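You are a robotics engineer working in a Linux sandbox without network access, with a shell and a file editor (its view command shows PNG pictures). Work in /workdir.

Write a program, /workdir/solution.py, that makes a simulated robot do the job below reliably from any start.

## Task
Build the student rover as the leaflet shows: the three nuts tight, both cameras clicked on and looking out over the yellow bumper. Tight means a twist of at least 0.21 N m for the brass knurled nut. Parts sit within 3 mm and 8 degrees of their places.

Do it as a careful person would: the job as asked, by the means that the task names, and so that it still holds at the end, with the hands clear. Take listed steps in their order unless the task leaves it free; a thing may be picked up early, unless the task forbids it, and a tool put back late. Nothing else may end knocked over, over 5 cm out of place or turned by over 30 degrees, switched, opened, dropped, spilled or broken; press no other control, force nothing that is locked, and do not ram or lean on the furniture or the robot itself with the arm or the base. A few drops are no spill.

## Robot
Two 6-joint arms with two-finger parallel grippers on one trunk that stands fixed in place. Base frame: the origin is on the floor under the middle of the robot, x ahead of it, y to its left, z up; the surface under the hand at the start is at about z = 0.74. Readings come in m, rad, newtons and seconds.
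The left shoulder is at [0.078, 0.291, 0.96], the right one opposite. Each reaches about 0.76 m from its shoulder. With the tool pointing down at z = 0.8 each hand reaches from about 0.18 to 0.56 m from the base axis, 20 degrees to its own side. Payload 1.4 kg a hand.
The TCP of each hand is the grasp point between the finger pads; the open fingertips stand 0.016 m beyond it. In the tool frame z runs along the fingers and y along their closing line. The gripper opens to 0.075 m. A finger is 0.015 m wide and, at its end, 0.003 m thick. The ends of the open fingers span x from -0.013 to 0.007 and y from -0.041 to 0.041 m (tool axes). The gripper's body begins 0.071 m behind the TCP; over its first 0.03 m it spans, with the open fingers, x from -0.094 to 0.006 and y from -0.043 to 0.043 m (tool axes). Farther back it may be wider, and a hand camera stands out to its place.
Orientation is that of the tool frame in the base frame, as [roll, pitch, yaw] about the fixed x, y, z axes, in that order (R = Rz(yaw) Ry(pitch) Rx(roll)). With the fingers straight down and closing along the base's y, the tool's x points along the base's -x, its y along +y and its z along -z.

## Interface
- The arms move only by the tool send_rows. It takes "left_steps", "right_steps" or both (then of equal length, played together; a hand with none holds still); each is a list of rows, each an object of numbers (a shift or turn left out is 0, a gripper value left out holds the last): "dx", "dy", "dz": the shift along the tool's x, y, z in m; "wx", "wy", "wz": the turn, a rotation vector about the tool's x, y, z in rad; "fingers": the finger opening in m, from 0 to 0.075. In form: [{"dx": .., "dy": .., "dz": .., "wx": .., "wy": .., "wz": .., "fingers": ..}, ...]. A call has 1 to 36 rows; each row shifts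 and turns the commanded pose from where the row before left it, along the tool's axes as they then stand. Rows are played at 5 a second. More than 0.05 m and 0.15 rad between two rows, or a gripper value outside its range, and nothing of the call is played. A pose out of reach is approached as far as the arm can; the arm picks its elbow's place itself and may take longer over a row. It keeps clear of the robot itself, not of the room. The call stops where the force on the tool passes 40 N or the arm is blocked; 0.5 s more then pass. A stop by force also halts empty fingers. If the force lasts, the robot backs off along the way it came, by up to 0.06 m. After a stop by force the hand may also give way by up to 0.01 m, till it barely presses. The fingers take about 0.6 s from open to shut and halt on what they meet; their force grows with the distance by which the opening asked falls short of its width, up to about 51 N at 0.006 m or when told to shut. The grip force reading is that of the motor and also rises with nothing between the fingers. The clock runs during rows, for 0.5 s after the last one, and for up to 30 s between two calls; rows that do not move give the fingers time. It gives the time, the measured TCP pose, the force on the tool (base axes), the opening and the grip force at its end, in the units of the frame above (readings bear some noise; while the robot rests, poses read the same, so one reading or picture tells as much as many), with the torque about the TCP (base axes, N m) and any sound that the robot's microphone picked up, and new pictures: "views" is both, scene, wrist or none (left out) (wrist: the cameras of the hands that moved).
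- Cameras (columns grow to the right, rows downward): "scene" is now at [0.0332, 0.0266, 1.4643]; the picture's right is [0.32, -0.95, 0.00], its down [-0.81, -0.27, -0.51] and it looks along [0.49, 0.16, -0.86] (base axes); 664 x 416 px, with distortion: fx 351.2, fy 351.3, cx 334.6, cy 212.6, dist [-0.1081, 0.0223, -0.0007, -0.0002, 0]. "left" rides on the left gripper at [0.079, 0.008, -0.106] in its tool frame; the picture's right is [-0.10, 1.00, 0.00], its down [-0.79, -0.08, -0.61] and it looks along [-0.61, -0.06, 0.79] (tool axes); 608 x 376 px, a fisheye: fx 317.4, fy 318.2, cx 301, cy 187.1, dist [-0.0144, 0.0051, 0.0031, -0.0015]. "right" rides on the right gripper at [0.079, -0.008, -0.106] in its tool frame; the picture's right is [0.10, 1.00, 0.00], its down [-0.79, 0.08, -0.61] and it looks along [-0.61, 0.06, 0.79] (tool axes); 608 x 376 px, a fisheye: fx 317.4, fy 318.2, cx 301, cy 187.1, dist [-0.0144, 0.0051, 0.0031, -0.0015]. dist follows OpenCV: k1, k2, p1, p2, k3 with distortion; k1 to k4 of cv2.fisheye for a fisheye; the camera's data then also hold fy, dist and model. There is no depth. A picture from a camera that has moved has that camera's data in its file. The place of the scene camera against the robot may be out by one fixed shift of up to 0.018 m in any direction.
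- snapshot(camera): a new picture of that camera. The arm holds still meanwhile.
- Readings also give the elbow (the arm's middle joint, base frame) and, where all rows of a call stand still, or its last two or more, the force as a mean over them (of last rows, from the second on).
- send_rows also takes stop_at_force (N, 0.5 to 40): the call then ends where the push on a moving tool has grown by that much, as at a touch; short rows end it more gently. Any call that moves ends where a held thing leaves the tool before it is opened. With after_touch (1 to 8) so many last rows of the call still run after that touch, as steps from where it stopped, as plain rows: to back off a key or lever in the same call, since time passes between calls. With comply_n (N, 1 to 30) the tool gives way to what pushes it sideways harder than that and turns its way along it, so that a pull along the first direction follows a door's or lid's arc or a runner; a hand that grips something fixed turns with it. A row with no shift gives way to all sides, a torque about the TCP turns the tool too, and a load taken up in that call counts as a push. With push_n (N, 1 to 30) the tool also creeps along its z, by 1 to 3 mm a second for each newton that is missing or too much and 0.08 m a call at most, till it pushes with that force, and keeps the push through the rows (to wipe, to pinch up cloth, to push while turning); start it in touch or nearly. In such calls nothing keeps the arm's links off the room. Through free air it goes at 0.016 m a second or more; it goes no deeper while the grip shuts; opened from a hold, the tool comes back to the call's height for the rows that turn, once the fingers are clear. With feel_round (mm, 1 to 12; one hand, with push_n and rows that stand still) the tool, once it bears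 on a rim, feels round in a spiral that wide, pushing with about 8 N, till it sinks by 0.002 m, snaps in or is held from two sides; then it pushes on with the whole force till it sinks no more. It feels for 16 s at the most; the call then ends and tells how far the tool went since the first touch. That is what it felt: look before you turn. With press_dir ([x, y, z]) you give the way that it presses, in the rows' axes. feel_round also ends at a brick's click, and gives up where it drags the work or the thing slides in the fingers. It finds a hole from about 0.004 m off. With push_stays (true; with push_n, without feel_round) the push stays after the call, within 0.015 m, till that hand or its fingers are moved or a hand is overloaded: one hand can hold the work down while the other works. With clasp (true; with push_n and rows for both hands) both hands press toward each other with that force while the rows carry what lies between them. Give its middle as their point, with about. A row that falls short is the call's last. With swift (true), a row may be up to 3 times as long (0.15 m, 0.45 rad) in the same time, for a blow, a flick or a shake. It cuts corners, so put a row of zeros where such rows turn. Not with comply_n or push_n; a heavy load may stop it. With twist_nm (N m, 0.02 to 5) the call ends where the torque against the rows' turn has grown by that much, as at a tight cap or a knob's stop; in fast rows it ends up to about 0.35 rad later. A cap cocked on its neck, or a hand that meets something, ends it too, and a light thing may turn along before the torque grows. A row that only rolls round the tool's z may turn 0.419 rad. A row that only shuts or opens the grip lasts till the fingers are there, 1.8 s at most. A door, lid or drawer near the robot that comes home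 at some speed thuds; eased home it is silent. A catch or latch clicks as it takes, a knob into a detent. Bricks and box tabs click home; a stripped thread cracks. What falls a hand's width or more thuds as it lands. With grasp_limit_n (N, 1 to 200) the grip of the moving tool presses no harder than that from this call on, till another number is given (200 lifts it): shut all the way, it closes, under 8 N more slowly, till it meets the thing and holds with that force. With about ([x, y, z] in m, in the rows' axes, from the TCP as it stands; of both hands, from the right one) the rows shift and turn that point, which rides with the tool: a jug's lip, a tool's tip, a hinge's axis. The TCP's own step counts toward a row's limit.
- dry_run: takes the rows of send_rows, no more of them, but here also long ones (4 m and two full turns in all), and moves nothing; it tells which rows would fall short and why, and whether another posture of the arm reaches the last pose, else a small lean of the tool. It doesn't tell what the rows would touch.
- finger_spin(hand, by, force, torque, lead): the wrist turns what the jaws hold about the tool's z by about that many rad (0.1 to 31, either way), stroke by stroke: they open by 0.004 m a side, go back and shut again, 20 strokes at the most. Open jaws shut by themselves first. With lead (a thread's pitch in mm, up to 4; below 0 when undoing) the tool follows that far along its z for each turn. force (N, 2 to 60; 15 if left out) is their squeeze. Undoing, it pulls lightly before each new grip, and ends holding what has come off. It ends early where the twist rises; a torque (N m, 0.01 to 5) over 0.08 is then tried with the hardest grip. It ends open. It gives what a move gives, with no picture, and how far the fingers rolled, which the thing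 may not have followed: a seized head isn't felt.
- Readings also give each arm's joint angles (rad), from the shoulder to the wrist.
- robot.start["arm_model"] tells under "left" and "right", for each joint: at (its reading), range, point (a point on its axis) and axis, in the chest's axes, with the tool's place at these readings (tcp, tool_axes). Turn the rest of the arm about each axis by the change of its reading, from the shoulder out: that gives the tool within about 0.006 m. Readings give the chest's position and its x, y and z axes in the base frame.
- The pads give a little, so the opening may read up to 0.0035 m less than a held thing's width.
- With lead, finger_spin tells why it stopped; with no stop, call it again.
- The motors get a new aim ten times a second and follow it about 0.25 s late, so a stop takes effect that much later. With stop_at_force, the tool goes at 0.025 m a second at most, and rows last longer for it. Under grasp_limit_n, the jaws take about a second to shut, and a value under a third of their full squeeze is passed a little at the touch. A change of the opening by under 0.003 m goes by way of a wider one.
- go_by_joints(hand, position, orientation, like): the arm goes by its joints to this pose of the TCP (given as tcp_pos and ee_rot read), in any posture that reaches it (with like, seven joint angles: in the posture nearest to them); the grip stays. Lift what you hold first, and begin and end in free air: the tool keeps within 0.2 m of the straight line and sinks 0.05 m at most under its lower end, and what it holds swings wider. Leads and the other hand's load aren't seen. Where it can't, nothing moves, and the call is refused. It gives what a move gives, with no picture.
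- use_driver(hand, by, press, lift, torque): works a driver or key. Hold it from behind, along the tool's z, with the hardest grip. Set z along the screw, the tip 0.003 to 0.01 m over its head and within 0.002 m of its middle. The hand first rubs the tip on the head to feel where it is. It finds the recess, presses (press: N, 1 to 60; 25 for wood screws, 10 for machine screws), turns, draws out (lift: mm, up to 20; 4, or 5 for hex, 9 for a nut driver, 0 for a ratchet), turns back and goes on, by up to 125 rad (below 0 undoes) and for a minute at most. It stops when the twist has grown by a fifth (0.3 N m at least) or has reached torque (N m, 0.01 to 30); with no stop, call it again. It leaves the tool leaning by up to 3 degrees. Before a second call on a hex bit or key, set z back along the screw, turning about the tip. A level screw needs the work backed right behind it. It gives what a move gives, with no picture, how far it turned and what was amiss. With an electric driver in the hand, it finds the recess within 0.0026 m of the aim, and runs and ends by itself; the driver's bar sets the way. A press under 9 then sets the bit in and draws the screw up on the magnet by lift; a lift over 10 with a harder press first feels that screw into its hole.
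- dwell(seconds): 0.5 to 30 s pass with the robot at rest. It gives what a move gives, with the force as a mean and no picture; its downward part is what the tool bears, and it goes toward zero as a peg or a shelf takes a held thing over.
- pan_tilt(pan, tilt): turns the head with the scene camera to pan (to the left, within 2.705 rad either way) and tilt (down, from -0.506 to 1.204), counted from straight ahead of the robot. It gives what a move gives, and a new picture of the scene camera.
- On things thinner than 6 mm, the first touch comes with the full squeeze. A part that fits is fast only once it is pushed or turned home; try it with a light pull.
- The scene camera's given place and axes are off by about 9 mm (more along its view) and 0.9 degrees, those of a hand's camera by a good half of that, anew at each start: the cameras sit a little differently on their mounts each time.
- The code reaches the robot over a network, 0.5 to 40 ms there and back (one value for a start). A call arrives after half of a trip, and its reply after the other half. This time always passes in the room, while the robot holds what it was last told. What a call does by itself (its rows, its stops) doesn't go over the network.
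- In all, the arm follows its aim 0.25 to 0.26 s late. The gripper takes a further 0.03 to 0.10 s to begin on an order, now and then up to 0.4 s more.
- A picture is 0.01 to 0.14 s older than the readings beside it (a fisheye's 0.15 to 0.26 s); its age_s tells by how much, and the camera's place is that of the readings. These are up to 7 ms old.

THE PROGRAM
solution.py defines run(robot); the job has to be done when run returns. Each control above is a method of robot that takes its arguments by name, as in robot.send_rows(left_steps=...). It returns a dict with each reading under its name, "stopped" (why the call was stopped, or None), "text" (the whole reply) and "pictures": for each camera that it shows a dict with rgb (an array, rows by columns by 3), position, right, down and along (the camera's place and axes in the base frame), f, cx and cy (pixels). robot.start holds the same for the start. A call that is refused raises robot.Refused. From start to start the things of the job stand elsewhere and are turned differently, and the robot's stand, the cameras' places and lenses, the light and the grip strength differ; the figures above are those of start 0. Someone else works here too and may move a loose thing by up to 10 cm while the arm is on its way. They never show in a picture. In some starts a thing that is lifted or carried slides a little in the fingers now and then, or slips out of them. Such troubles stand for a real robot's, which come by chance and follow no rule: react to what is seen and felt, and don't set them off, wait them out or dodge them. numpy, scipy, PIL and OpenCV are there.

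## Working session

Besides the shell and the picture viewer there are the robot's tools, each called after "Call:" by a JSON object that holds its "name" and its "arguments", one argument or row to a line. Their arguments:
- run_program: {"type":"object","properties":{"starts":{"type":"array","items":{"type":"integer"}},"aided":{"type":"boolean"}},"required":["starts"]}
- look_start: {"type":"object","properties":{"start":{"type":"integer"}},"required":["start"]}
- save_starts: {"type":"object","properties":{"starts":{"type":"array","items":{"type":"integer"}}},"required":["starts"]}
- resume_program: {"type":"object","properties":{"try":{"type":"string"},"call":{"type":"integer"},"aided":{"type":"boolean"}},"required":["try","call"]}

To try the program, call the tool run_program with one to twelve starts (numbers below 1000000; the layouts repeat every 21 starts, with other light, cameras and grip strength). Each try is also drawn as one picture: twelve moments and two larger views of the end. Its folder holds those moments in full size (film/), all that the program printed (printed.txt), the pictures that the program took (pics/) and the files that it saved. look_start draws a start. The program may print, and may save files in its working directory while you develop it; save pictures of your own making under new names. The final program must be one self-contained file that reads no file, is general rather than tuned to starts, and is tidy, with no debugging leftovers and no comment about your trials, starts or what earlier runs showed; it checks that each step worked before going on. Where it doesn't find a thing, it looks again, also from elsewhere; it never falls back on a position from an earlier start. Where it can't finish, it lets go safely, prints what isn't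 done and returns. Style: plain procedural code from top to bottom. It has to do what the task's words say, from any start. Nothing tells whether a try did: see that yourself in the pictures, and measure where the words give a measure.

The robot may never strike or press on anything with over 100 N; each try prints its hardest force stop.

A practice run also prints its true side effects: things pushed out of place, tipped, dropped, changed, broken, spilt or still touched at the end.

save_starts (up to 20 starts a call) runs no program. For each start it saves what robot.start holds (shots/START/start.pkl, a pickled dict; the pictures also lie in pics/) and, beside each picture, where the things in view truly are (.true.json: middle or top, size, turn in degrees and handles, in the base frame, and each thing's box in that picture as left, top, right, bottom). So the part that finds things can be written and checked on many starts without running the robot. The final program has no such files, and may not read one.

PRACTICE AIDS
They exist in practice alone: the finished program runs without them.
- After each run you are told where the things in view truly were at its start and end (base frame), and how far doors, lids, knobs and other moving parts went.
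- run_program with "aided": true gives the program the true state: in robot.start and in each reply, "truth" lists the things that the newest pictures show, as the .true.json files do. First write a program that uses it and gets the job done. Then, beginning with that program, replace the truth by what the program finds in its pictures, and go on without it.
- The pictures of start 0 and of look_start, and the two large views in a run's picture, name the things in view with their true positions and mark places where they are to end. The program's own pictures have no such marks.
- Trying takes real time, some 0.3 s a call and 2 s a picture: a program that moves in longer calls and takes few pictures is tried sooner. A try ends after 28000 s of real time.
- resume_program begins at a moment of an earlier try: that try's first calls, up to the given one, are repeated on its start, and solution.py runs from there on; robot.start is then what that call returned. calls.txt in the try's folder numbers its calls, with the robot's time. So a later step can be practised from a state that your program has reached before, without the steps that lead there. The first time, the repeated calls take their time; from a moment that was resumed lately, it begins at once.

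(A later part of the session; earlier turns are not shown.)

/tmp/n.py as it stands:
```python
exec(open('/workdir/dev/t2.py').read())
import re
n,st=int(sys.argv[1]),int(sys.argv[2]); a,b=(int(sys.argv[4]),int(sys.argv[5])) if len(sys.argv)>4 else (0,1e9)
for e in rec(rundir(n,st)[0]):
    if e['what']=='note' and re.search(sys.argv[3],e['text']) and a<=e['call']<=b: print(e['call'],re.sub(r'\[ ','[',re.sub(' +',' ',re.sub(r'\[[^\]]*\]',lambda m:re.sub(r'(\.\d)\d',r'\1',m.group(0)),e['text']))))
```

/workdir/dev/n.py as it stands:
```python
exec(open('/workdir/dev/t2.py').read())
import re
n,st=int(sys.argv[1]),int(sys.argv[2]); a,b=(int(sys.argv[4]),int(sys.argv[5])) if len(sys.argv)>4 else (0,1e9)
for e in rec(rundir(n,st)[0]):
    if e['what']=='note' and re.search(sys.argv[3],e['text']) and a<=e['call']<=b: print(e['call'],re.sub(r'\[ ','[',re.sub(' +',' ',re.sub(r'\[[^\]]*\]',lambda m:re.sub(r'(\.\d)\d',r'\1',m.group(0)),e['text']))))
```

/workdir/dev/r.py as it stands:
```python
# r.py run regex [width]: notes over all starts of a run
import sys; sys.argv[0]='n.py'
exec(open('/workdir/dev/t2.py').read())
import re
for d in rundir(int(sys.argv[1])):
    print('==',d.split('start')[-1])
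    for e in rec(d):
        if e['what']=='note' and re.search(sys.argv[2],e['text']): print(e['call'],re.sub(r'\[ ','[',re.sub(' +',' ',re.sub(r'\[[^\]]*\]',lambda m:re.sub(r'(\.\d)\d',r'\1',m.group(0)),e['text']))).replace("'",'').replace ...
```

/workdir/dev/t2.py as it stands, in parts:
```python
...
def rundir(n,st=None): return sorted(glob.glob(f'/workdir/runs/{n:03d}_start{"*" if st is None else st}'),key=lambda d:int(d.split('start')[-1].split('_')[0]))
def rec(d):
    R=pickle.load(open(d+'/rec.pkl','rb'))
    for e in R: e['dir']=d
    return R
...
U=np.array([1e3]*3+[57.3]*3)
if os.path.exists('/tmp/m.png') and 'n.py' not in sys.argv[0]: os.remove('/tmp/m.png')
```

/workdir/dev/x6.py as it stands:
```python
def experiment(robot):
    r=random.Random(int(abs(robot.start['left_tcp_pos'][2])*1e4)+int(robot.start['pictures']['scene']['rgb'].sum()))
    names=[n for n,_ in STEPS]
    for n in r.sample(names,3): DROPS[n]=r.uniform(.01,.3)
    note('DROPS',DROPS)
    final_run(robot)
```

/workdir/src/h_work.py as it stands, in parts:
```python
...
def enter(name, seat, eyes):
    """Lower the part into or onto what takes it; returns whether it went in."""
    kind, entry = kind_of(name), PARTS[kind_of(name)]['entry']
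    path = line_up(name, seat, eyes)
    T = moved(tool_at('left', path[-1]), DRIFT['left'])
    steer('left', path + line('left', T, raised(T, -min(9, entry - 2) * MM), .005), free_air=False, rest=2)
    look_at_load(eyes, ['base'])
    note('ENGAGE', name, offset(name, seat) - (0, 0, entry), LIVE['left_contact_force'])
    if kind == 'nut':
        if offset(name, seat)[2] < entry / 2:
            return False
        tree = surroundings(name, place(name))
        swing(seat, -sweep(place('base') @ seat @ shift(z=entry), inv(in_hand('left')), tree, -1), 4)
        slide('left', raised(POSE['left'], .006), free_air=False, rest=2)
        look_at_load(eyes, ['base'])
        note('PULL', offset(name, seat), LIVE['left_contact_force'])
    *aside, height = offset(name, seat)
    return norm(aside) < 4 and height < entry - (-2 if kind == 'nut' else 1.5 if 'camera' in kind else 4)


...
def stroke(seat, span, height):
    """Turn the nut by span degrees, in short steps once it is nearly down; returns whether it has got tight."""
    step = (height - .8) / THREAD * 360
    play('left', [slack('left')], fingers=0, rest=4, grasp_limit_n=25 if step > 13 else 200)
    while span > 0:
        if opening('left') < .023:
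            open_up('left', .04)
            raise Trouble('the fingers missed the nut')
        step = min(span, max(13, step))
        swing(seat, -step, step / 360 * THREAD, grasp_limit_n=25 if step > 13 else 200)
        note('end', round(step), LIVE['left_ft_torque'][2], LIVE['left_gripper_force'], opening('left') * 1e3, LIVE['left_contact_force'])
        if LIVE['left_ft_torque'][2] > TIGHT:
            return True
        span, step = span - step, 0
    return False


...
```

Call:
{"name": "run_program", "arguments": {
  "starts": [112,113,114,115,118,119,121,134,139,143],
  "aided": true
}}

```text
start 112: the program ran to its end; ended at 2476 s after 1567 calls; force stops 0; side effects: none; picture: runs/028_start112/film.png
truly, at the start (base frame, m): round drive base middle [0.461, 0.235, 0.826], turned -85.0 degrees; blue battery pack middle [0.432, 0.068, 0.755], turned -96.0 degrees; blue battery pack middle [0.456, -0.027, 0.755], turned -104.0 degrees; short black post middle [0.534, 0.02, 0.774], turned -90.0 degrees; long silver post middle [0.586, 0.02, 0.782], turned -90.0 degrees; short black post middle [0.534, -0.03, 0.774], turned -90.0 degrees; long silver post middle [0.586, -0.03, 0.782], turned -90.0 degrees; short black post middle [0.534, -0.08, 0.774], turned -90.0 degrees; long silver post middle [0.586, -0.08, 0.782], turned -90.0 degrees; plywood deck middle [0.363, 0.497, 0.748], turned -84.0 degrees; mini computer middle [0.467, -0.135, 0.754], turned -95.0 degrees; black top deck middle [0.546, 0.476, 0.75], turned -79.0 degrees; mast rod middle [0.534, -0.13, 0.789], turned -90.0 degrees; mast rod middle [0.586, -0.13, 0.789], turned -90.0 degrees; red crossbar middle [0.297, 0.291, 0.751], turned -107.0 degrees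; brass knurled nut middle [0.339, 0.069, 0.748], turned 161.0 degrees
truly, at the end (base frame, m): round drive base middle [0.461, 0.236, 0.826], turned -85.0 degrees; long silver post middle [0.438, 0.159, 0.868], turned -76.0 degrees; plywood deck middle [0.465, 0.236, 0.843], turned -85.0 degrees; black top deck middle [0.465, 0.236, 0.906], turned -85.0 degrees; mast rod middle [0.479, 0.197, 0.951], turned -65.0 degrees; mast rod middle [0.472, 0.277, 0.951], turned -54.0 degrees; red crossbar middle [0.476, 0.237, 0.997], turned -85.0 degrees; brass knurled nut middle [0.438, 0.158, 0.91], turned 157.0 degrees; brass knurled nut middle [0.519, 0.241, 0.91], turned -153.0 degrees; brass knurled nut middle [0.424, 0.308, 0.91], turned -174.0 degrees; stereo camera middle [0.418, 0.231, 0.915], turned -85.0 degrees; white mast camera middle [0.476, 0.237, 1.017], turned -85.0 degrees; yellow cover plate middle [0.44, -0.325, 0.747], turned -90.0 degrees; red spoke plate middle [0.545, -0.47, 0.747], turned -90.0 degrees; black roller middle [0.32, -0.384, 0.756], turned -90.0 degrees; black roller middle [0.32, -0.43, 0.756], turned -90.0 degrees
plywood deck: the plywood deck is not where it was
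computer: dropped on purpose
top deck: dropped on purpose
nut: dropped on purpose
black camera: the black camera did not click on
black camera: the black camera did not click on
The rover is built.

start 113: the program ran to its end; ended at 848 s after 446 calls; force stops 0; side effects: none; picture: runs/028_start113/film.png
truly, at the start (base frame, m): round drive base middle [0.494, 0.189, 0.826], turned -90.0 degrees; blue battery pack middle [0.45, 0.045, 0.755], turned -90.0 degrees; blue battery pack middle [0.459, -0.026, 0.755], turned -104.0 degrees; short black post middle [0.534, 0.02, 0.774], turned -90.0 degrees; long silver post middle [0.586, 0.02, 0.782], turned -90.0 degrees; short black post middle [0.534, -0.03, 0.774], turned -90.0 degrees; long silver post middle [0.586, -0.03, 0.782], turned -90.0 degrees; short black post middle [0.534, -0.08, 0.774], turned -90.0 degrees; long silver post middle [0.586, -0.08, 0.782], turned -90.0 degrees; plywood deck middle [0.355, 0.476, 0.748], turned -83.0 degrees; mini computer middle [0.452, -0.153, 0.754], turned -90.0 degrees; black top deck middle [0.527, 0.473, 0.75], turned -88.0 degrees; mast rod middle [0.534, -0.13, 0.789], turned -90.0 degrees; mast rod middle [0.586, -0.13, 0.789], turned -90.0 degrees; red crossbar middle [0.318, 0.278, 0.751], turned -65.0 degrees; brass knurled nut middle [0.297, 0.059, 0.748], turned 163.0 degrees
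truly, at the end (base frame, m): round drive base middle [0.494, 0.189, 0.826], turned -90.0 degrees; blue battery pack middle [0.45, 0.045, 0.755], turned -90.0 degrees; blue battery pack middle [0.459, -0.028, 0.755], turned -104.0 degrees; short black post middle [0.552, 0.189, 0.815], turned -74.0 degrees; long silver post middle [0.586, 0.02, 0.782], turned -90.0 degrees; short black post middle [0.464, 0.264, 0.815], turned -50.0 degrees; long silver post middle [0.586, -0.03, 0.782], turned -90.0 degrees; short black post middle [0.506, -0.008, 0.748], turned -180.0 degrees; long silver post middle [0.586, -0.08, 0.782], turned -90.0 degrees; plywood deck middle [0.355, 0.476, 0.748], turned -83.0 degrees; mini computer middle [0.452, -0.153, 0.754], turned -90.0 degrees; black top deck middle [0.527, 0.473, 0.75], turned -88.0 degrees; mast rod middle [0.534, -0.13, 0.789], turned -90.0 degrees; mast rod middle [0.586, -0.13, 0.789], turned -90.0 degrees; red crossbar middle [0.318, 0.278, 0.751], turned -65.0 degrees; brass knurled nut middle [0.297, 0.059, 0.748], turned 163.0 degrees
short post: dropped on purpose
short post: the short post is not where it was
short post: the fingers did not get round the short post
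short post: the fingers did not get round the short post
short post: the short post was not found
short post: the fingers missed the short post
Stopping: the short post could not be fitted
Not done: short post, battery, battery, plywood deck, long post, long post, long post, computer, top deck, nut, nut, nut, black camera, mast, mast, crossbar, white camera

start 114: the program ran to its end; ended at 3457 s after 2020 calls; force stops 0; side effects: none; picture: runs/028_start114/film.png
truly, at the start (base frame, m): round drive base middle [0.508, 0.216, 0.826], turned -72.0 degrees; blue battery pack middle [0.438, 0.037, 0.755], turned -96.0 degrees; blue battery pack middle [0.449, -0.021, 0.755], turned -97.0 degrees; short black post middle [0.534, 0.02, 0.774], turned -90.0 degrees; long silver post middle [0.586, 0.02, 0.782], turned -90.0 degrees; short black post middle [0.534, -0.03, 0.774], turned -90.0 degrees; long silver post middle [0.586, -0.03, 0.782], turned -90.0 degrees; short black post middle [0.534, -0.08, 0.774], turned -90.0 degrees; long silver post middle [0.586, -0.08, 0.782], turned -90.0 degrees; plywood deck middle [0.356, 0.523, 0.748], turned -86.0 degrees; mini computer middle [0.428, -0.146, 0.754], turned -100.0 degrees; black top deck middle [0.541, 0.485, 0.75], turned -95.0 degrees; mast rod middle [0.534, -0.13, 0.789], turned -90.0 degrees; mast rod middle [0.586, -0.13, 0.789], turned -90.0 degrees; red crossbar middle [0.314, 0.299, 0.751], turned -104.0 degrees; brass knurled nut middle [0.316, 0.074, 0.748], turned 175.0 degrees
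truly, at the end (base frame, m): round drive base middle [0.508, 0.216, 0.826], turned -72.0 degrees; blue battery pack middle [0.487, 0.242, 0.81], turned -72.0 degrees; long silver post middle [0.563, 0.233, 0.868], turned -62.0 degrees; short black post middle [0.457, 0.278, 0.815], turned -46.0 degrees; long silver post middle [0.457, 0.278, 0.868], turned -62.0 degrees; long silver post middle [0.502, 0.135, 0.868], turned -73.0 degrees; plywood deck middle [0.511, 0.217, 0.843], turned -72.0 degrees; mini computer middle [0.5, 0.213, 0.855], turned -73.0 degrees; black top deck middle [0.512, 0.216, 0.906], turned -72.0 degrees; mast rod middle [0.535, 0.181, 0.951], turned -58.0 degrees; mast rod middle [0.51, 0.258, 0.951], turned -49.0 degrees; red crossbar middle [0.523, 0.22, 0.997], turned -72.0 degrees; brass knurled nut middle [0.457, 0.278, 0.91], turned -164.0 degrees; brass knurled nut middle [0.564, 0.233, 0.91], turned 145.0 degrees; brass knurled nut middle [0.503, 0.135, 0.91], turned -59.0 degrees; stereo camera middle [0.467, 0.202, 0.915], turned -72.0 degrees
short post: dropped on purpose
nut: the left arm stopped: stopped in row 7 (left hand): the held thing left the tool; the commanded pose is now the measured one
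nut: dropped on purpose
nut: the nut is not where it was
white camera: dropped on purpose
white camera: the fingers missed the white camera
white camera: the fingers missed the white camera
white camera: the fingers missed the white camera
white camera: the fingers missed the white camera
white camera: the white camera was not found
Stopping: the white camera could not be fitted
Not done: white camera

start 115: the program ran to its end; ended at 909 s after 548 calls; force stops 0; side effects: none; picture: runs/028_start115/film.png
truly, at the start (base frame, m): round drive base middle [0.463, 0.196, 0.826], turned -94.0 degrees; blue battery pack middle [0.442, 0.044, 0.755], turned -90.0 degrees; blue battery pack middle [0.453, -0.02, 0.755], turned -99.0 degrees; short black post middle [0.534, 0.02, 0.774], turned -90.0 degrees; long silver post middle [0.586, 0.02, 0.782], turned -90.0 degrees; short black post middle [0.534, -0.03, 0.774], turned -90.0 degrees; long silver post middle [0.586, -0.03, 0.782], turned -90.0 degrees; short black post middle [0.534, -0.08, 0.774], turned -90.0 degrees; long silver post middle [0.586, -0.08, 0.782], turned -90.0 degrees; plywood deck middle [0.354, 0.446, 0.748], turned -91.0 degrees; mini computer middle [0.422, -0.11, 0.754], turned -86.0 degrees; black top deck middle [0.526, 0.52, 0.75], turned -92.0 degrees; mast rod middle [0.534, -0.13, 0.789], turned -90.0 degrees; mast rod middle [0.586, -0.13, 0.789], turned -90.0 degrees; red crossbar middle [0.297, 0.267, 0.751], turned -71.0 degrees; brass knurled nut middle [0.308, 0.033, 0.748], turned 156.0 degrees
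truly, at the end (base frame, m): round drive base middle [0.463, 0.196, 0.826], turned -94.0 degrees; long silver post middle [0.521, 0.193, 0.869], turned -94.0 degrees; long silver post middle [0.597, 0.204, 0.748], turned 106.0 degrees; short black post middle [0.428, 0.124, 0.815], turned -74.0 degrees; long silver post middle [0.586, -0.08, 0.782], turned -90.0 degrees; plywood deck middle [0.467, 0.196, 0.844], turned -94.0 degrees; mini computer middle [0.422, -0.11, 0.754], turned -86.0 degrees; black top deck middle [0.526, 0.52, 0.75], turned -92.0 degrees; mast rod middle [0.534, -0.13, 0.789], turned -90.0 degrees; mast rod middle [0.586, -0.13, 0.789], turned -90.0 degrees; red crossbar middle [0.297, 0.267, 0.751], turned -71.0 degrees; brass knurled nut middle [0.308, 0.033, 0.748], turned 156.0 degrees; brass knurled nut middle [0.373, 0.01, 0.748], turned -170.0 degrees; brass knurled nut middle [0.363, -0.075, 0.748], turned -179.0 degrees; stereo camera middle [0.318, -0.068, 0.753], turned -89.0 degrees; white mast camera middle [0.286, 0.159, 0.757], turned -80.0 degrees
battery: dropped on purpose
long post: dropped on purpose
long post: the fingers missed the long post
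long post: the fingers missed the long post
long post: the long post is not where it was
long post: the long post is not where it was
long post: no grip takes the long post to its place
Stopping: the long post could not be fitted
Not done: long post, long post, computer, top deck, nut, nut, nut, black camera, mast, mast, crossbar, white camera

start 118: the program ran to its end; ended at 2231 s after 1547 calls; force stops 0; side effects: none; picture: runs/028_start118/film.png
truly, at the start (base frame, m): round drive base middle [0.52, 0.232, 0.826], turned -94.0 degrees; blue battery pack middle [0.441, 0.048, 0.755], turned -88.0 degrees; blue battery pack middle [0.455, -0.023, 0.755], turned -98.0 degrees; short black post middle [0.534, 0.02, 0.774], turned -90.0 degrees; long silver post middle [0.586, 0.02, 0.782], turned -90.0 degrees; short black post middle [0.534, -0.03, 0.774], turned -90.0 degrees; long silver post middle [0.586, -0.03, 0.782], turned -90.0 degrees; short black post middle [0.534, -0.08, 0.774], turned -90.0 degrees; long silver post middle [0.586, -0.08, 0.782], turned -90.0 degrees; plywood deck middle [0.359, 0.501, 0.748], turned -82.0 degrees; mini computer middle [0.466, -0.153, 0.754], turned -91.0 degrees; black top deck middle [0.538, 0.468, 0.75], turned -88.0 degrees; mast rod middle [0.534, -0.13, 0.789], turned -90.0 degrees; mast rod middle [0.586, -0.13, 0.789], turned -90.0 degrees; red crossbar middle [0.359, 0.226, 0.751], turned -81.0 degrees; brass knurled nut middle [0.359, 0.038, 0.748], turned 177.0 degrees
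truly, at the end (base frame, m): round drive base middle [0.52, 0.232, 0.826], turned -94.0 degrees; short black post middle [0.485, 0.16, 0.815], turned -64.0 degrees; long silver post middle [0.485, 0.159, 0.868], turned -64.0 degrees; plywood deck middle [0.525, 0.232, 0.843], turned -94.0 degrees; black top deck middle [0.525, 0.231, 0.906], turned -94.0 degrees; mast rod middle [0.532, 0.19, 0.951], turned -64.0 degrees; mast rod middle [0.538, 0.27, 0.951], turned -54.0 degrees; red crossbar middle [0.535, 0.231, 0.997], turned -94.0 degrees; brass knurled nut middle [0.484, 0.159, 0.91], turned 179.0 degrees; brass knurled nut middle [0.496, 0.309, 0.91], turned -144.0 degrees; brass knurled nut middle [0.578, 0.227, 0.91], turned -164.0 degrees; stereo camera middle [0.477, 0.235, 0.915], turned -94.0 degrees; white mast camera middle [0.535, 0.231, 1.017], turned -94.0 degrees; yellow cover plate middle [0.44, -0.325, 0.747], turned -90.0 degrees; red spoke plate middle [0.545, -0.47, 0.747], turned -90.0 degrees; black roller middle [0.32, -0.384, 0.756], turned -90.0 degrees
short post: dropped on purpose
battery: dropped on purpose
plywood deck: the plywood deck is not where it was
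nut: dropped on purpose
The rover is built.

start 119: the program ran to its end; ended at 2288 s after 1443 calls; force stops 0; side effects: none; picture: runs/028_start119/film.png
truly, at the start (base frame, m): round drive base middle [0.453, 0.205, 0.826], turned -88.0 degrees; blue battery pack middle [0.439, 0.039, 0.755], turned -95.0 degrees; blue battery pack middle [0.438, -0.02, 0.755], turned -91.0 degrees; short black post middle [0.534, 0.02, 0.774], turned -90.0 degrees; long silver post middle [0.586, 0.02, 0.782], turned -90.0 degrees; short black post middle [0.534, -0.03, 0.774], turned -90.0 degrees; long silver post middle [0.586, -0.03, 0.782], turned -90.0 degrees; short black post middle [0.534, -0.08, 0.774], turned -90.0 degrees; long silver post middle [0.586, -0.08, 0.782], turned -90.0 degrees; plywood deck middle [0.361, 0.515, 0.748], turned -83.0 degrees; mini computer middle [0.461, -0.12, 0.754], turned -82.0 degrees; black top deck middle [0.54, 0.503, 0.75], turned -82.0 degrees; mast rod middle [0.534, -0.13, 0.789], turned -90.0 degrees; mast rod middle [0.586, -0.13, 0.789], turned -90.0 degrees; red crossbar middle [0.295, 0.29, 0.751], turned -71.0 degrees; brass knurled nut middle [0.37, 0.032, 0.748], turned -171.0 degrees
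truly, at the end (base frame, m): round drive base middle [0.453, 0.205, 0.826], turned -88.0 degrees; blue battery pack middle [0.442, 0.172, 0.81], turned 92.0 degrees; blue battery pack middle [0.44, 0.236, 0.81], turned -88.0 degrees; short black post middle [0.421, 0.279, 0.815], turned -47.0 degrees; long silver post middle [0.421, 0.28, 0.868], turned -58.0 degrees; short black post middle [0.425, 0.129, 0.815], turned -68.0 degrees; long silver post middle [0.426, 0.129, 0.868], turned -86.0 degrees; plywood deck middle [0.457, 0.206, 0.843], turned -88.0 degrees; mini computer middle [0.445, 0.205, 0.855], turned -88.0 degrees; black top deck middle [0.458, 0.205, 0.906], turned -89.0 degrees; mast rod middle [0.469, 0.165, 0.951], turned -68.0 degrees; mast rod middle [0.467, 0.245, 0.951], turned -58.0 degrees; red crossbar middle [0.288, 0.306, 0.749], turned -105.0 degrees; brass knurled nut middle [0.511, 0.207, 0.91], turned -162.0 degrees; brass knurled nut middle [0.425, 0.129, 0.91], turned 162.0 degrees; brass knurled nut middle [0.421, 0.279, 0.91], turned -125.0 degrees
battery: the left arm stopped: stopped in row 1 (left hand): the held thing left the tool; the commanded pose is now the measured one
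plywood deck: dropped on purpose
nut: dropped on purpose
crossbar: dropped on purpose
crossbar: the fingers missed the crossbar
crossbar: the fingers missed the crossbar
crossbar: the fingers missed the crossbar
crossbar: no grip takes the crossbar to its place
crossbar: no grip takes the crossbar to its place
Stopping: the crossbar could not be fitted
Not done: crossbar, white camera

start 121: the program ran to its end; ended at 2893 s after 1764 calls; force stops 0; side effects: none; picture: runs/028_start121/film.png
truly, at the start (base frame, m): round drive base middle [0.465, 0.252, 0.826], turned -89.0 degrees; blue battery pack middle [0.458, 0.083, 0.755], turned -91.0 degrees; blue battery pack middle [0.451, -0.009, 0.755], turned -102.0 degrees; short black post middle [0.534, 0.02, 0.774], turned -90.0 degrees; long silver post middle [0.586, 0.02, 0.782], turned -90.0 degrees; short black post middle [0.534, -0.03, 0.774], turned -90.0 degrees; long silver post middle [0.586, -0.03, 0.782], turned -90.0 degrees; short black post middle [0.534, -0.08, 0.774], turned -90.0 degrees; long silver post middle [0.586, -0.08, 0.782], turned -90.0 degrees; plywood deck middle [0.343, 0.495, 0.748], turned -90.0 degrees; mini computer middle [0.435, -0.121, 0.754], turned -110.0 degrees; black top deck middle [0.523, 0.492, 0.75], turned -91.0 degrees; mast rod middle [0.534, -0.13, 0.789], turned -90.0 degrees; mast rod middle [0.586, -0.13, 0.789], turned -90.0 degrees; red crossbar middle [0.291, 0.251, 0.751], turned -103.0 degrees; brass knurled nut middle [0.354, 0.096, 0.748], turned -177.0 degrees
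truly, at the end (base frame, m): round drive base middle [0.465, 0.252, 0.826], turned -89.0 degrees; short black post middle [0.435, 0.176, 0.815], turned -70.0 degrees; long silver post middle [0.435, 0.176, 0.868], turned -94.0 degrees; plywood deck middle [0.468, 0.252, 0.843], turned -89.0 degrees; black top deck middle [0.468, 0.251, 0.906], turned -89.0 degrees; mast rod middle [0.479, 0.211, 0.951], turned -59.0 degrees; mast rod middle [0.478, 0.291, 0.951], turned -48.0 degrees; red crossbar middle [0.479, 0.251, 0.997], turned -89.0 degrees; brass knurled nut middle [0.433, 0.326, 0.91], turned -151.0 degrees; brass knurled nut middle [0.523, 0.253, 0.91], turned 107.0 degrees; brass knurled nut middle [0.436, 0.176, 0.91], turned -159.0 degrees; stereo camera middle [0.42, 0.251, 0.915], turned -89.0 degrees; white mast camera middle [0.479, 0.251, 1.017], turned -89.0 degrees; yellow cover plate middle [0.44, -0.325, 0.747], turned -90.0 degrees; black roller middle [0.32, -0.384, 0.756], turned -90.0 degrees; black roller middle [0.32, -0.43, 0.756], turned -90.0 degrees
short post: dropped on purpose
plywood deck: the left arm stopped: stopped in row 7 (left hand): the held thing left the tool; the commanded pose is now the measured one
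long post: dropped on purpose
long post: no grip takes the long post to its place
long post: no grip takes the long post to its place
long post: dropped on purpose
computer: the computer is not where it was
top deck: the left arm stopped: stopped in row 12 (left hand): the held thing left the tool; the commanded pose is now the measured one
nut: the left arm stopped: stopped in row 1 (left hand): the held thing left the tool; the commanded pose is now the measured one
nut: the nut is not where it was
nut: the left arm stopped: stopped in row 13 (left hand): the held thing left the tool; the commanded pose is now the measured one
The rover is built.

start 134: the program ran to its end; ended at 2344 s after 773 calls; force stops 0; side effects: rt battery on the floor; picture: runs/028_start134/film.png
truly, at the start (base frame, m): round drive base middle [0.494, 0.189, 0.826], turned -90.0 degrees; blue battery pack middle [0.45, 0.045, 0.755], turned -90.0 degrees; blue battery pack middle [0.459, -0.026, 0.755], turned -104.0 degrees; short black post middle [0.534, 0.02, 0.774], turned -90.0 degrees; long silver post middle [0.586, 0.02, 0.782], turned -90.0 degrees; short black post middle [0.534, -0.03, 0.774], turned -90.0 degrees; long silver post middle [0.586, -0.03, 0.782], turned -90.0 degrees; short black post middle [0.534, -0.08, 0.774], turned -90.0 degrees; long silver post middle [0.586, -0.08, 0.782], turned -90.0 degrees; plywood deck middle [0.355, 0.476, 0.748], turned -83.0 degrees; mini computer middle [0.452, -0.153, 0.754], turned -90.0 degrees; black top deck middle [0.527, 0.473, 0.75], turned -88.0 degrees; mast rod middle [0.534, -0.13, 0.789], turned -90.0 degrees; mast rod middle [0.586, -0.13, 0.789], turned -90.0 degrees; red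 crossbar middle [0.318, 0.278, 0.751], turned -65.0 degrees; brass knurled nut middle [0.297, 0.059, 0.748], turned 163.0 degrees
truly, at the end (base frame, m): round drive base middle [0.494, 0.189, 0.826], turned -90.0 degrees; blue battery pack middle [0.459, -0.026, 0.755], turned -104.0 degrees; short black post middle [0.552, 0.189, 0.815], turned -70.0 degrees; long silver post middle [0.586, 0.02, 0.782], turned -90.0 degrees; short black post middle [0.465, 0.265, 0.815], turned -50.0 degrees; long silver post middle [0.586, -0.03, 0.782], turned -90.0 degrees; short black post middle [0.464, 0.114, 0.815], turned -67.0 degrees; long silver post middle [0.586, -0.08, 0.782], turned -90.0 degrees; plywood deck middle [0.355, 0.476, 0.748], turned -83.0 degrees; mini computer middle [0.452, -0.153, 0.754], turned -90.0 degrees; black top deck middle [0.527, 0.473, 0.75], turned -88.0 degrees; mast rod middle [0.534, -0.13, 0.789], turned -90.0 degrees; mast rod middle [0.586, -0.13, 0.789], turned -90.0 degrees; red crossbar middle [0.318, 0.278, 0.751], turned -65.0 degrees; brass knurled nut middle [0.279, 0.012, 0.754], turned 95.0 degrees; brass knurled nut middle [0.363, -0.021, 0.748], turned -168.0 degrees
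battery: dropped on purpose
battery: the battery was not found
battery: the battery was not found
battery: the battery was not found
battery: the battery was not found
battery: the battery was not found
Stopping: the battery could not be fitted
Not done: battery, battery, plywood deck, long post, long post, long post, computer, top deck, nut, nut, nut, black camera, mast, mast, crossbar, white camera

start 139: the program ran to its end; ended at 2347 s after 1618 calls; force stops 0; side effects: none; picture: runs/028_start139/film.png
truly, at the start (base frame, m): round drive base middle [0.52, 0.232, 0.826], turned -94.0 degrees; blue battery pack middle [0.441, 0.048, 0.755], turned -88.0 degrees; blue battery pack middle [0.455, -0.023, 0.755], turned -98.0 degrees; short black post middle [0.534, 0.02, 0.774], turned -90.0 degrees; long silver post middle [0.586, 0.02, 0.782], turned -90.0 degrees; short black post middle [0.534, -0.03, 0.774], turned -90.0 degrees; long silver post middle [0.586, -0.03, 0.782], turned -90.0 degrees; short black post middle [0.534, -0.08, 0.774], turned -90.0 degrees; long silver post middle [0.586, -0.08, 0.782], turned -90.0 degrees; plywood deck middle [0.359, 0.501, 0.748], turned -82.0 degrees; mini computer middle [0.466, -0.153, 0.754], turned -91.0 degrees; black top deck middle [0.538, 0.468, 0.75], turned -88.0 degrees; mast rod middle [0.534, -0.13, 0.789], turned -90.0 degrees; mast rod middle [0.586, -0.13, 0.789], turned -90.0 degrees; red crossbar middle [0.359, 0.226, 0.751], turned -81.0 degrees; brass knurled nut middle [0.359, 0.038, 0.748], turned 177.0 degrees
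truly, at the end (base frame, m): round drive base middle [0.52, 0.232, 0.826], turned -95.0 degrees; long silver post middle [0.497, 0.309, 0.868], turned -57.0 degrees; short black post middle [0.485, 0.16, 0.815], turned -62.0 degrees; long silver post middle [0.484, 0.16, 0.868], turned -75.0 degrees; plywood deck middle [0.524, 0.232, 0.843], turned -95.0 degrees; black top deck middle [0.525, 0.232, 0.906], turned -95.0 degrees; mast rod middle [0.532, 0.191, 0.951], turned -65.0 degrees; mast rod middle [0.538, 0.271, 0.951], turned -51.0 degrees; red crossbar middle [0.535, 0.231, 0.997], turned -95.0 degrees; brass knurled nut middle [0.496, 0.309, 0.91], turned -164.0 degrees; brass knurled nut middle [0.484, 0.16, 0.91], turned -153.0 degrees; brass knurled nut middle [0.578, 0.228, 0.91], turned -151.0 degrees; stereo camera middle [0.477, 0.236, 0.915], turned -95.0 degrees; white mast camera middle [0.535, 0.231, 1.017], turned -95.0 degrees; yellow cover plate middle [0.44, -0.325, 0.747], turned -90.0 degrees; black roller middle [0.32, -0.384, 0.756], turned -90.0 degrees
short post: dropped on purpose
plywood deck: dropped on purpose
nut: dropped on purpose
black camera: the black camera did not click on
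The rover is built.

start 143: the program ran to its end; ended at 695 s after 383 calls; force stops 0; side effects: none; picture: runs/028_start143/film.png
truly, at the start (base frame, m): round drive base middle [0.472, 0.21, 0.826], turned -99.0 degrees; blue battery pack middle [0.452, 0.04, 0.755], turned -70.0 degrees; blue battery pack middle [0.461, -0.035, 0.755], turned -100.0 degrees; short black post middle [0.534, 0.02, 0.774], turned -90.0 degrees; long silver post middle [0.586, 0.02, 0.782], turned -90.0 degrees; short black post middle [0.534, -0.03, 0.774], turned -90.0 degrees; long silver post middle [0.586, -0.03, 0.782], turned -90.0 degrees; short black post middle [0.534, -0.08, 0.774], turned -90.0 degrees; long silver post middle [0.586, -0.08, 0.782], turned -90.0 degrees; plywood deck middle [0.333, 0.465, 0.748], turned -90.0 degrees; mini computer middle [0.463, -0.115, 0.754], turned -81.0 degrees; black top deck middle [0.532, 0.517, 0.75], turned -97.0 degrees; mast rod middle [0.534, -0.13, 0.789], turned -90.0 degrees; mast rod middle [0.586, -0.13, 0.789], turned -90.0 degrees; red crossbar middle [0.305, 0.26, 0.751], turned -89.0 degrees; brass knurled nut middle [0.376, 0.03, 0.748], turned 175.0 degrees
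truly, at the end (base frame, m): round drive base middle [0.472, 0.21, 0.826], turned -99.0 degrees; blue battery pack middle [0.452, 0.041, 0.755], turned -69.0 degrees; blue battery pack middle [0.46, -0.035, 0.755], turned -100.0 degrees; short black post middle [0.529, 0.201, 0.815], turned -69.0 degrees; long silver post middle [0.586, 0.02, 0.782], turned -90.0 degrees; short black post middle [0.455, 0.288, 0.815], turned -49.0 degrees; long silver post middle [0.586, -0.03, 0.782], turned -90.0 degrees; short black post middle [0.506, -0.01, 0.748], turned -180.0 degrees; long silver post middle [0.586, -0.08, 0.782], turned -90.0 degrees; plywood deck middle [0.333, 0.465, 0.748], turned -90.0 degrees; mini computer middle [0.463, -0.115, 0.754], turned -81.0 degrees; black top deck middle [0.532, 0.517, 0.75], turned -97.0 degrees; mast rod middle [0.534, -0.13, 0.789], turned -90.0 degrees; mast rod middle [0.586, -0.13, 0.789], turned -90.0 degrees; red crossbar middle [0.305, 0.26, 0.751], turned -89.0 degrees; brass knurled nut middle [0.376, 0.03, 0.748], turned 175.0 degrees
short post: dropped on purpose
short post: the fingers missed the short post
short post: the fingers missed the short post
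short post: the fingers missed the short post
short post: the fingers missed the short post
short post: the fingers missed the short post
Stopping: the short post could not be fitted
Not done: short post, battery, battery, plywood deck, long post, long post, long post, computer, top deck, nut, nut, nut, black camera, mast, mast, crossbar, white camera
```

```bash
cd /workdir; for s in 112 139; do python3 dev/n.py 028 $s '' | awk '/PLAN black/{f=1} /put black/{f=0} f' | cut -c1-150 | grep -v 'pick look\|CHECK\|insert\|hover [012]\|PRESS [12]' | awk '/^[0-9]+ load/{l=$0;next} /ENGAGE/{print l} {print}'; done; cat > /tmp/tr.py <<'E'
exec(open('/workdir/dev/t2.py').read().replace("os.remove('/tmp/m.png')","0"))
for st in (112,139):
  R=rec(rundir(28,st)[0]); eng=[e['call'] for e in R if e['what']=='note' and e['text'].startswith('ENGAGE black')]
  for e in R:
    if e['what']=='truth' and any(-5<e['call']-c<=0 for c in eng):
        t={x['name']:x for x in e['truth']}
        if 'stereo camera' in t and 'black top deck' in t: print(st,e['call'],t['stereo camera']['centre'],t['stereo camera'].get('yaw'),t['stereo camera'].get('tilt'),t['black top deck']['centre'],t['black top deck'].get('yaw'))
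E
python3 /tmp/tr.py; python3 dev/r.py 028 'ENGAGE black' 100; python3 dev/r.py 027 'ENGAGE black' 100 | grep -v ==;  python3 dev/r.py 021 'ENGAGE black' 100 | grep -v ==
```

```text
1189 PLAN black camera 1.04 left 24 l0 p0 y-73 rel0
1199 at grip [-0.2 0.2 0.4 1.5 -3.2 -3.3]
1202 gripped 23.4 54.5 0.78 [0.4 0.1 -0.7 -0.5 12.7 2.2 ]
1218 load 1 0.58 0.63 1208.5 [-0.1 0.1 0.0 4.2 -4.7 14.5]
1218 ENGAGE black camera [0.0 0.7 -7.3] [2.3, -1.3, 5.5]
1224 PRESS 32 [0.5 1.8 -0.4] [-3.5, 0.0, -0.7] set()
1224 TROUBLE black camera the black camera did not click on ['push_home']
1226 draw off 11.63
1259 hover 3 [0.3 -0.4 5.1] [-0.3 -0.1 -0.3 ]
1263 hover 4 [0.5 1.1 3.7] [1.6 -0.5 -0.4]
1267 hover 5 [0.8 0.3 5.0] [-0.3 -0.6 -0.0]
1270 load 1 0.57 0.63 1171.0 [-0.1 0.1 -0.4 1.7 -0. -10.7]
1270 ENGAGE black camera [0.2 0.7 -5.5] [0.7, 0.0, 1.9]
1276 PRESS 32 [-0.1 1.1 0.2] [-4.4, -0.3, -1.9] set()
1276 TROUBLE black camera the black camera did not click on ['push_home']
1278 draw off 11.52
1298 REFIND black camera True True [-1.0 -0.5]
1313 SEEK black camera [0.3 0.0] 3 True 162.96 0.88 [347.2 77.8 740.6] 1.79
1316 inspect black camera right camera 43.03 0.89 59.77
1316 PLAN black camera 1.17 left 24 l2 p-0 y-30 rel0
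1325 at grip [-0.4 -0.6 -0.1 -2.5 -3.6 -0.0]
1328 gripped 23.4 54.7 0.76 [0.1 0.1 -0.7 13.9 -10.4 -0.6]
1351 hover 3 [0.2 -0.5 4.1] [-0.7 -1. 0.0]
1354 load 1 0.62 0.61 1185.0 [0.2 0.1 -0.3 -0.0 -3.4 7.5]
1354 ENGAGE black camera [0.1 -0.2 -6.3] [4.3, -1.8, 7.6]
1323 PLAN black camera 1.84 left 24 l0 p0 y-103 rel0
1335 at grip [-0.1 0.0 -0.7 -1.6 -6.6 -3.9 ]
1338 gripped 23.4 57.9 0.75 [-0.0 0.2 0.4 -2.5 12.4 3.6]
1361 hover 3 [0.6 0.0 5.1 ] [-0.0 -0.6 -0.1]
1364 load 1 0.58 0.61 1123.5 [-0.0 0.3 -0.6 3.5 19.3 12.1]
1364 ENGAGE black camera [0.1 -0.1 -5.9] [2.5, 0.3, 4.1]
1370 PRESS 32 [0.0 -0.3 0.2] [6.3, -2.2, 2.5] set()
1370 TROUBLE black camera the black camera did not click on ['push_home']
1372 draw off 9.89
1407 hover 3 [-0.1 -1.4 5.1] [-0.8 -2.0 -0.4 ]
1413 hover 4 [1.4 -1.0 4.4] [-2.1 -2.0 -0.2]
1419 hover 5 [0.2 0.4 4.4] [0.4 -1.7 0.3]
1423 hover 6 [0.2 -0.3 4.4] [0.2 -1.8 0.0]
1426 load 1 0.63 0.62 1117.0 [-0.0 0.1 0.9 0.5 -28.8 3.3]
1426 ENGAGE black camera [-0.1 -1.3 -8.2] [2.4, -0.3, 9.2]
112 1214 [0.417, 0.231, 0.926] 95.0 1 [0.465, 0.236, 0.906] -85.0
112 1215 [0.417, 0.231, 0.926] 95.0 1 [0.465, 0.236, 0.906] -85.0
112 1217 [0.417, 0.231, 0.915] 95.0 0 [0.465, 0.236, 0.906] -85.0
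112 1218 [0.417, 0.231, 0.915] 95.0 0 [0.465, 0.236, 0.906] -85.0
112 1266 [0.418, 0.232, 0.927] 96.0 1 [0.465, 0.236, 0.906] -85.0
112 1267 [0.418, 0.232, 0.927] 96.0 1 [0.465, 0.236, 0.906] -85.0
112 1269 [0.418, 0.231, 0.916] 96.0 1 [0.465, 0.236, 0.906] -85.0
112 1270 [0.418, 0.231, 0.916] 96.0 1 [0.465, 0.236, 0.906] -85.0
112 1350 [0.418, 0.231, 0.925] -85.0 1 [0.465, 0.236, 0.906] -85.0
112 1351 [0.418, 0.231, 0.925] -85.0 1 [0.465, 0.236, 0.906] -85.0
112 1353 [0.418, 0.231, 0.915] -85.0 0 [0.465, 0.236, 0.906] -85.0
112 1354 [0.418, 0.231, 0.915] -85.0 0 [0.465, 0.236, 0.906] -85.0
139 1360 [0.477, 0.236, 0.927] -94.0 0 [0.525, 0.232, 0.906] -95.0
139 1361 [0.477, 0.236, 0.927] -94.0 0 [0.525, 0.232, 0.906] -95.0
139 1363 [0.477, 0.236, 0.916] -94.0 0 [0.525, 0.232, 0.906] -95.0
139 1364 [0.477, 0.236, 0.916] -94.0 0 [0.525, 0.232, 0.906] -95.0
139 1422 [0.477, 0.235, 0.926] -95.0 2 [0.525, 0.232, 0.906] -95.0
139 1423 [0.477, 0.235, 0.926] -95.0 2 [0.525, 0.232, 0.906] -95.0
139 1425 [0.477, 0.235, 0.915] -95.0 0 [0.525, 0.232, 0.906] -95.0
139 1426 [0.477, 0.235, 0.915] -95.0 0 [0.525, 0.232, 0.906] -95.0
== 112
1218 ENGAGE black camera [0.0 0.7 -7.3] [2.3, -1.3, 5.5]
1270 ENGAGE black camera [0.2 0.7 -5.5] [0.7, 0.0, 1.9]
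1354 ENGAGE black camera [0.1 -0.2 -6.3] [4.3, -1.8, 7.6]
== 113
== 114
1458 ENGAGE black camera [0.1 -0.7 -6.6] [3.9, -1.0, 7.3]
== 115
== 118
1321 ENGAGE black camera [0.2 -0.7 -6.9] [2.6, -0.5, 7.5]
== 119
1193 ENGAGE black camera [0.2 -0.2 -6.3] [-0.5, -1.2, 4.5]
== 121
1530 ENGAGE black camera [0.0 -0.3 -4.5] [-0.5, -0.6, 2.6]
== 134
== 139
1364 ENGAGE black camera [0.1 -0.1 -5.9] [2.5, 0.3, 4.1]
1426 ENGAGE black camera [-0.1 -1.3 -8.2] [2.4, -0.3, 9.2]
== 143
1034 ENGAGE black camera [-0.2 -0.9 -7.0] [0.8, -0.8, 6.4]
1160 ENGAGE black camera [-0.1 0.0 -5.2] [-0.4, 0.5, 1.1]
1187 ENGAGE black camera [0.0 -1.6 -6.9] [0.2, -0.5, 4.9]
1373 ENGAGE black camera [-0.0 0.0 -5.2 ] [0.8, -0.9, 3.2]
1158 ENGAGE black camera [0.5 -0.2 -6.8] [3.4, -1.4, 6.9]
1262 ENGAGE black camera [-0.1 0.0 -2.9] [2.7, -2.3, 5.3]
1311 ENGAGE black camera [-0.1 0.1 -3.0] [2.4, -1.4, 7.5]
1412 ENGAGE black camera [-0.4 0.6 -4.2] [3.3, -1.9, 7.4]
1496 ENGAGE black camera [0.2 -1.0 -7.2] [-2.4, -0.1, 8.4]
1203 ENGAGE black camera [0.2 -1.4 -7.7] [1.1, 0.0, 3.3]
1082 ENGAGE black camera [-0.2 -1.5 -7.8] [0.6, -0.6, 5.9]
1054 ENGAGE black camera [-0.0 -0.8 -4.4 ] [-1.0, 0.7, 2.5]
1066 ENGAGE black camera [-0.0 -1.0 -4.9] [-0.4, -0.1, 2.2]
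1111 ENGAGE black camera [0.0 -0.9 -7.2] [1.4, -0.8, 3.7]
1068 ENGAGE black camera [0.0 -1.0 -7.3] [0.5, 0.5, 5.6]
1049 ENGAGE black camera [-0.0 -0.6 -6.9] [2.2, -0.6, 7.2]
1041 ENGAGE black camera [-0.4 -0.6 -5.7] [-0.3, -0.1, 2.0]
1130 ENGAGE black camera [-0.0 -0.8 -7.1] [2.8, -0.3, 7.3]
1027 ENGAGE black camera [-0.6 -1.3 -7.4] [-3.6, 1.1, 1.6]
1039 ENGAGE black camera [0.2 -1.1 -7.3] [-1.0, -0.7, 5.4]
1062 ENGAGE black camera [-0.3 -0.2 -6.9] [-0.8, -0.3, 4.0]
1011 ENGAGE black camera [0.1 -1.1 -7.2] [3.5, -1.2, 6.4]
```

```bash
cd /workdir && python3 dev/r.py 028 'inspect' 100; cat > /tmp/tr.py <<'E'
exec(open('/workdir/dev/t2.py').read().replace("os.remove('/tmp/m.png')","0"))
for st,a,b in ((139,1361,1373),(139,1423,1432),(112,1215,1227),(112,1351,1360)):
  R=rec(rundir(28,st)[0])
  for e in R:
    if a<=e['call']<=b:
        if e['what']=='call': r=e['reply']; print(st,e['call'],r['heard'],r['stopped'],r['left_tcp_pos'],r['left_contact_force'],r['left_ft_torque'])
        if e['what']=='note': print('     ',e['text'])
E
python3 /tmp/tr.py; ls runs/028_start112/pics | grep '^11[789]'
```

```text
== 112
454 inspect computer right camera 23.33 0.88 -7.33
537 inspect computer left camera 20.36 0.77 0.47
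1189 inspect black camera right camera 25.96 0.6 -162.76
1316 inspect black camera right camera 43.03 0.89 59.77
1511 inspect white camera right camera 8.05 0.84 27.21
== 113
== 114
570 inspect computer right camera 22.38 0.85 -9.23
1398 inspect black camera right camera 43.98 0.91 15.82
1591 inspect white camera left camera 9.7 0.89 -37.37
== 115
== 118
557 inspect computer right camera 21.19 0.85 -1.66
1284 inspect black camera left camera 46.25 0.93 -14.78
1476 inspect white camera right camera 8.89 0.85 27.62
== 119
489 inspect computer right camera 20.73 0.84 8.26
1155 inspect black camera left camera 42.19 0.85 -11.38
== 121
692 inspect computer right camera 18.11 0.11 165.27
695 inspect computer right camera 9.54 0.12 162.69
700 inspect computer left camera 13.62 0.08 161.67
700 TROUBLE computer the computer is not where it was [fetch, inspect]
713 inspect computer left camera 24.23 0.83 -19.76
1486 inspect black camera left camera 37.77 0.8 -12.09
1690 inspect white camera left camera 7.76 0.84 -15.2
== 134
== 139
538 inspect computer right camera 23.73 0.85 -0.25
1323 inspect black camera left camera 34.64 0.8 -13.22
1582 inspect white camera right camera 9.09 0.86 29.22
== 143
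      load 1 0.66 0.63 1042.0 [-0.12  0.31 -0.77  3.06 21.12 13.45]
      hover 3 [0.6  0.02 5.1 ] [-0.04 -0.63 -0.11]
1173_left.json
1173_left.png
117_left.json
117_left.png
1180_left.json
1180_left.png
1187_left.json
1187_left.png
1194_left.json
1194_left.pngTraceback (most recent call last):
  File "/tmp/tr.py", line 6, in <module>
    if e['what']=='call': r=e['reply']; print(st,e['call'],r['heard'],r['stopped'],r['left_tcp_pos'],r['left_contact_force'],r['left_ft_torque'])
                                                           ~^^^^^^^^^
KeyError: 'heard'
```

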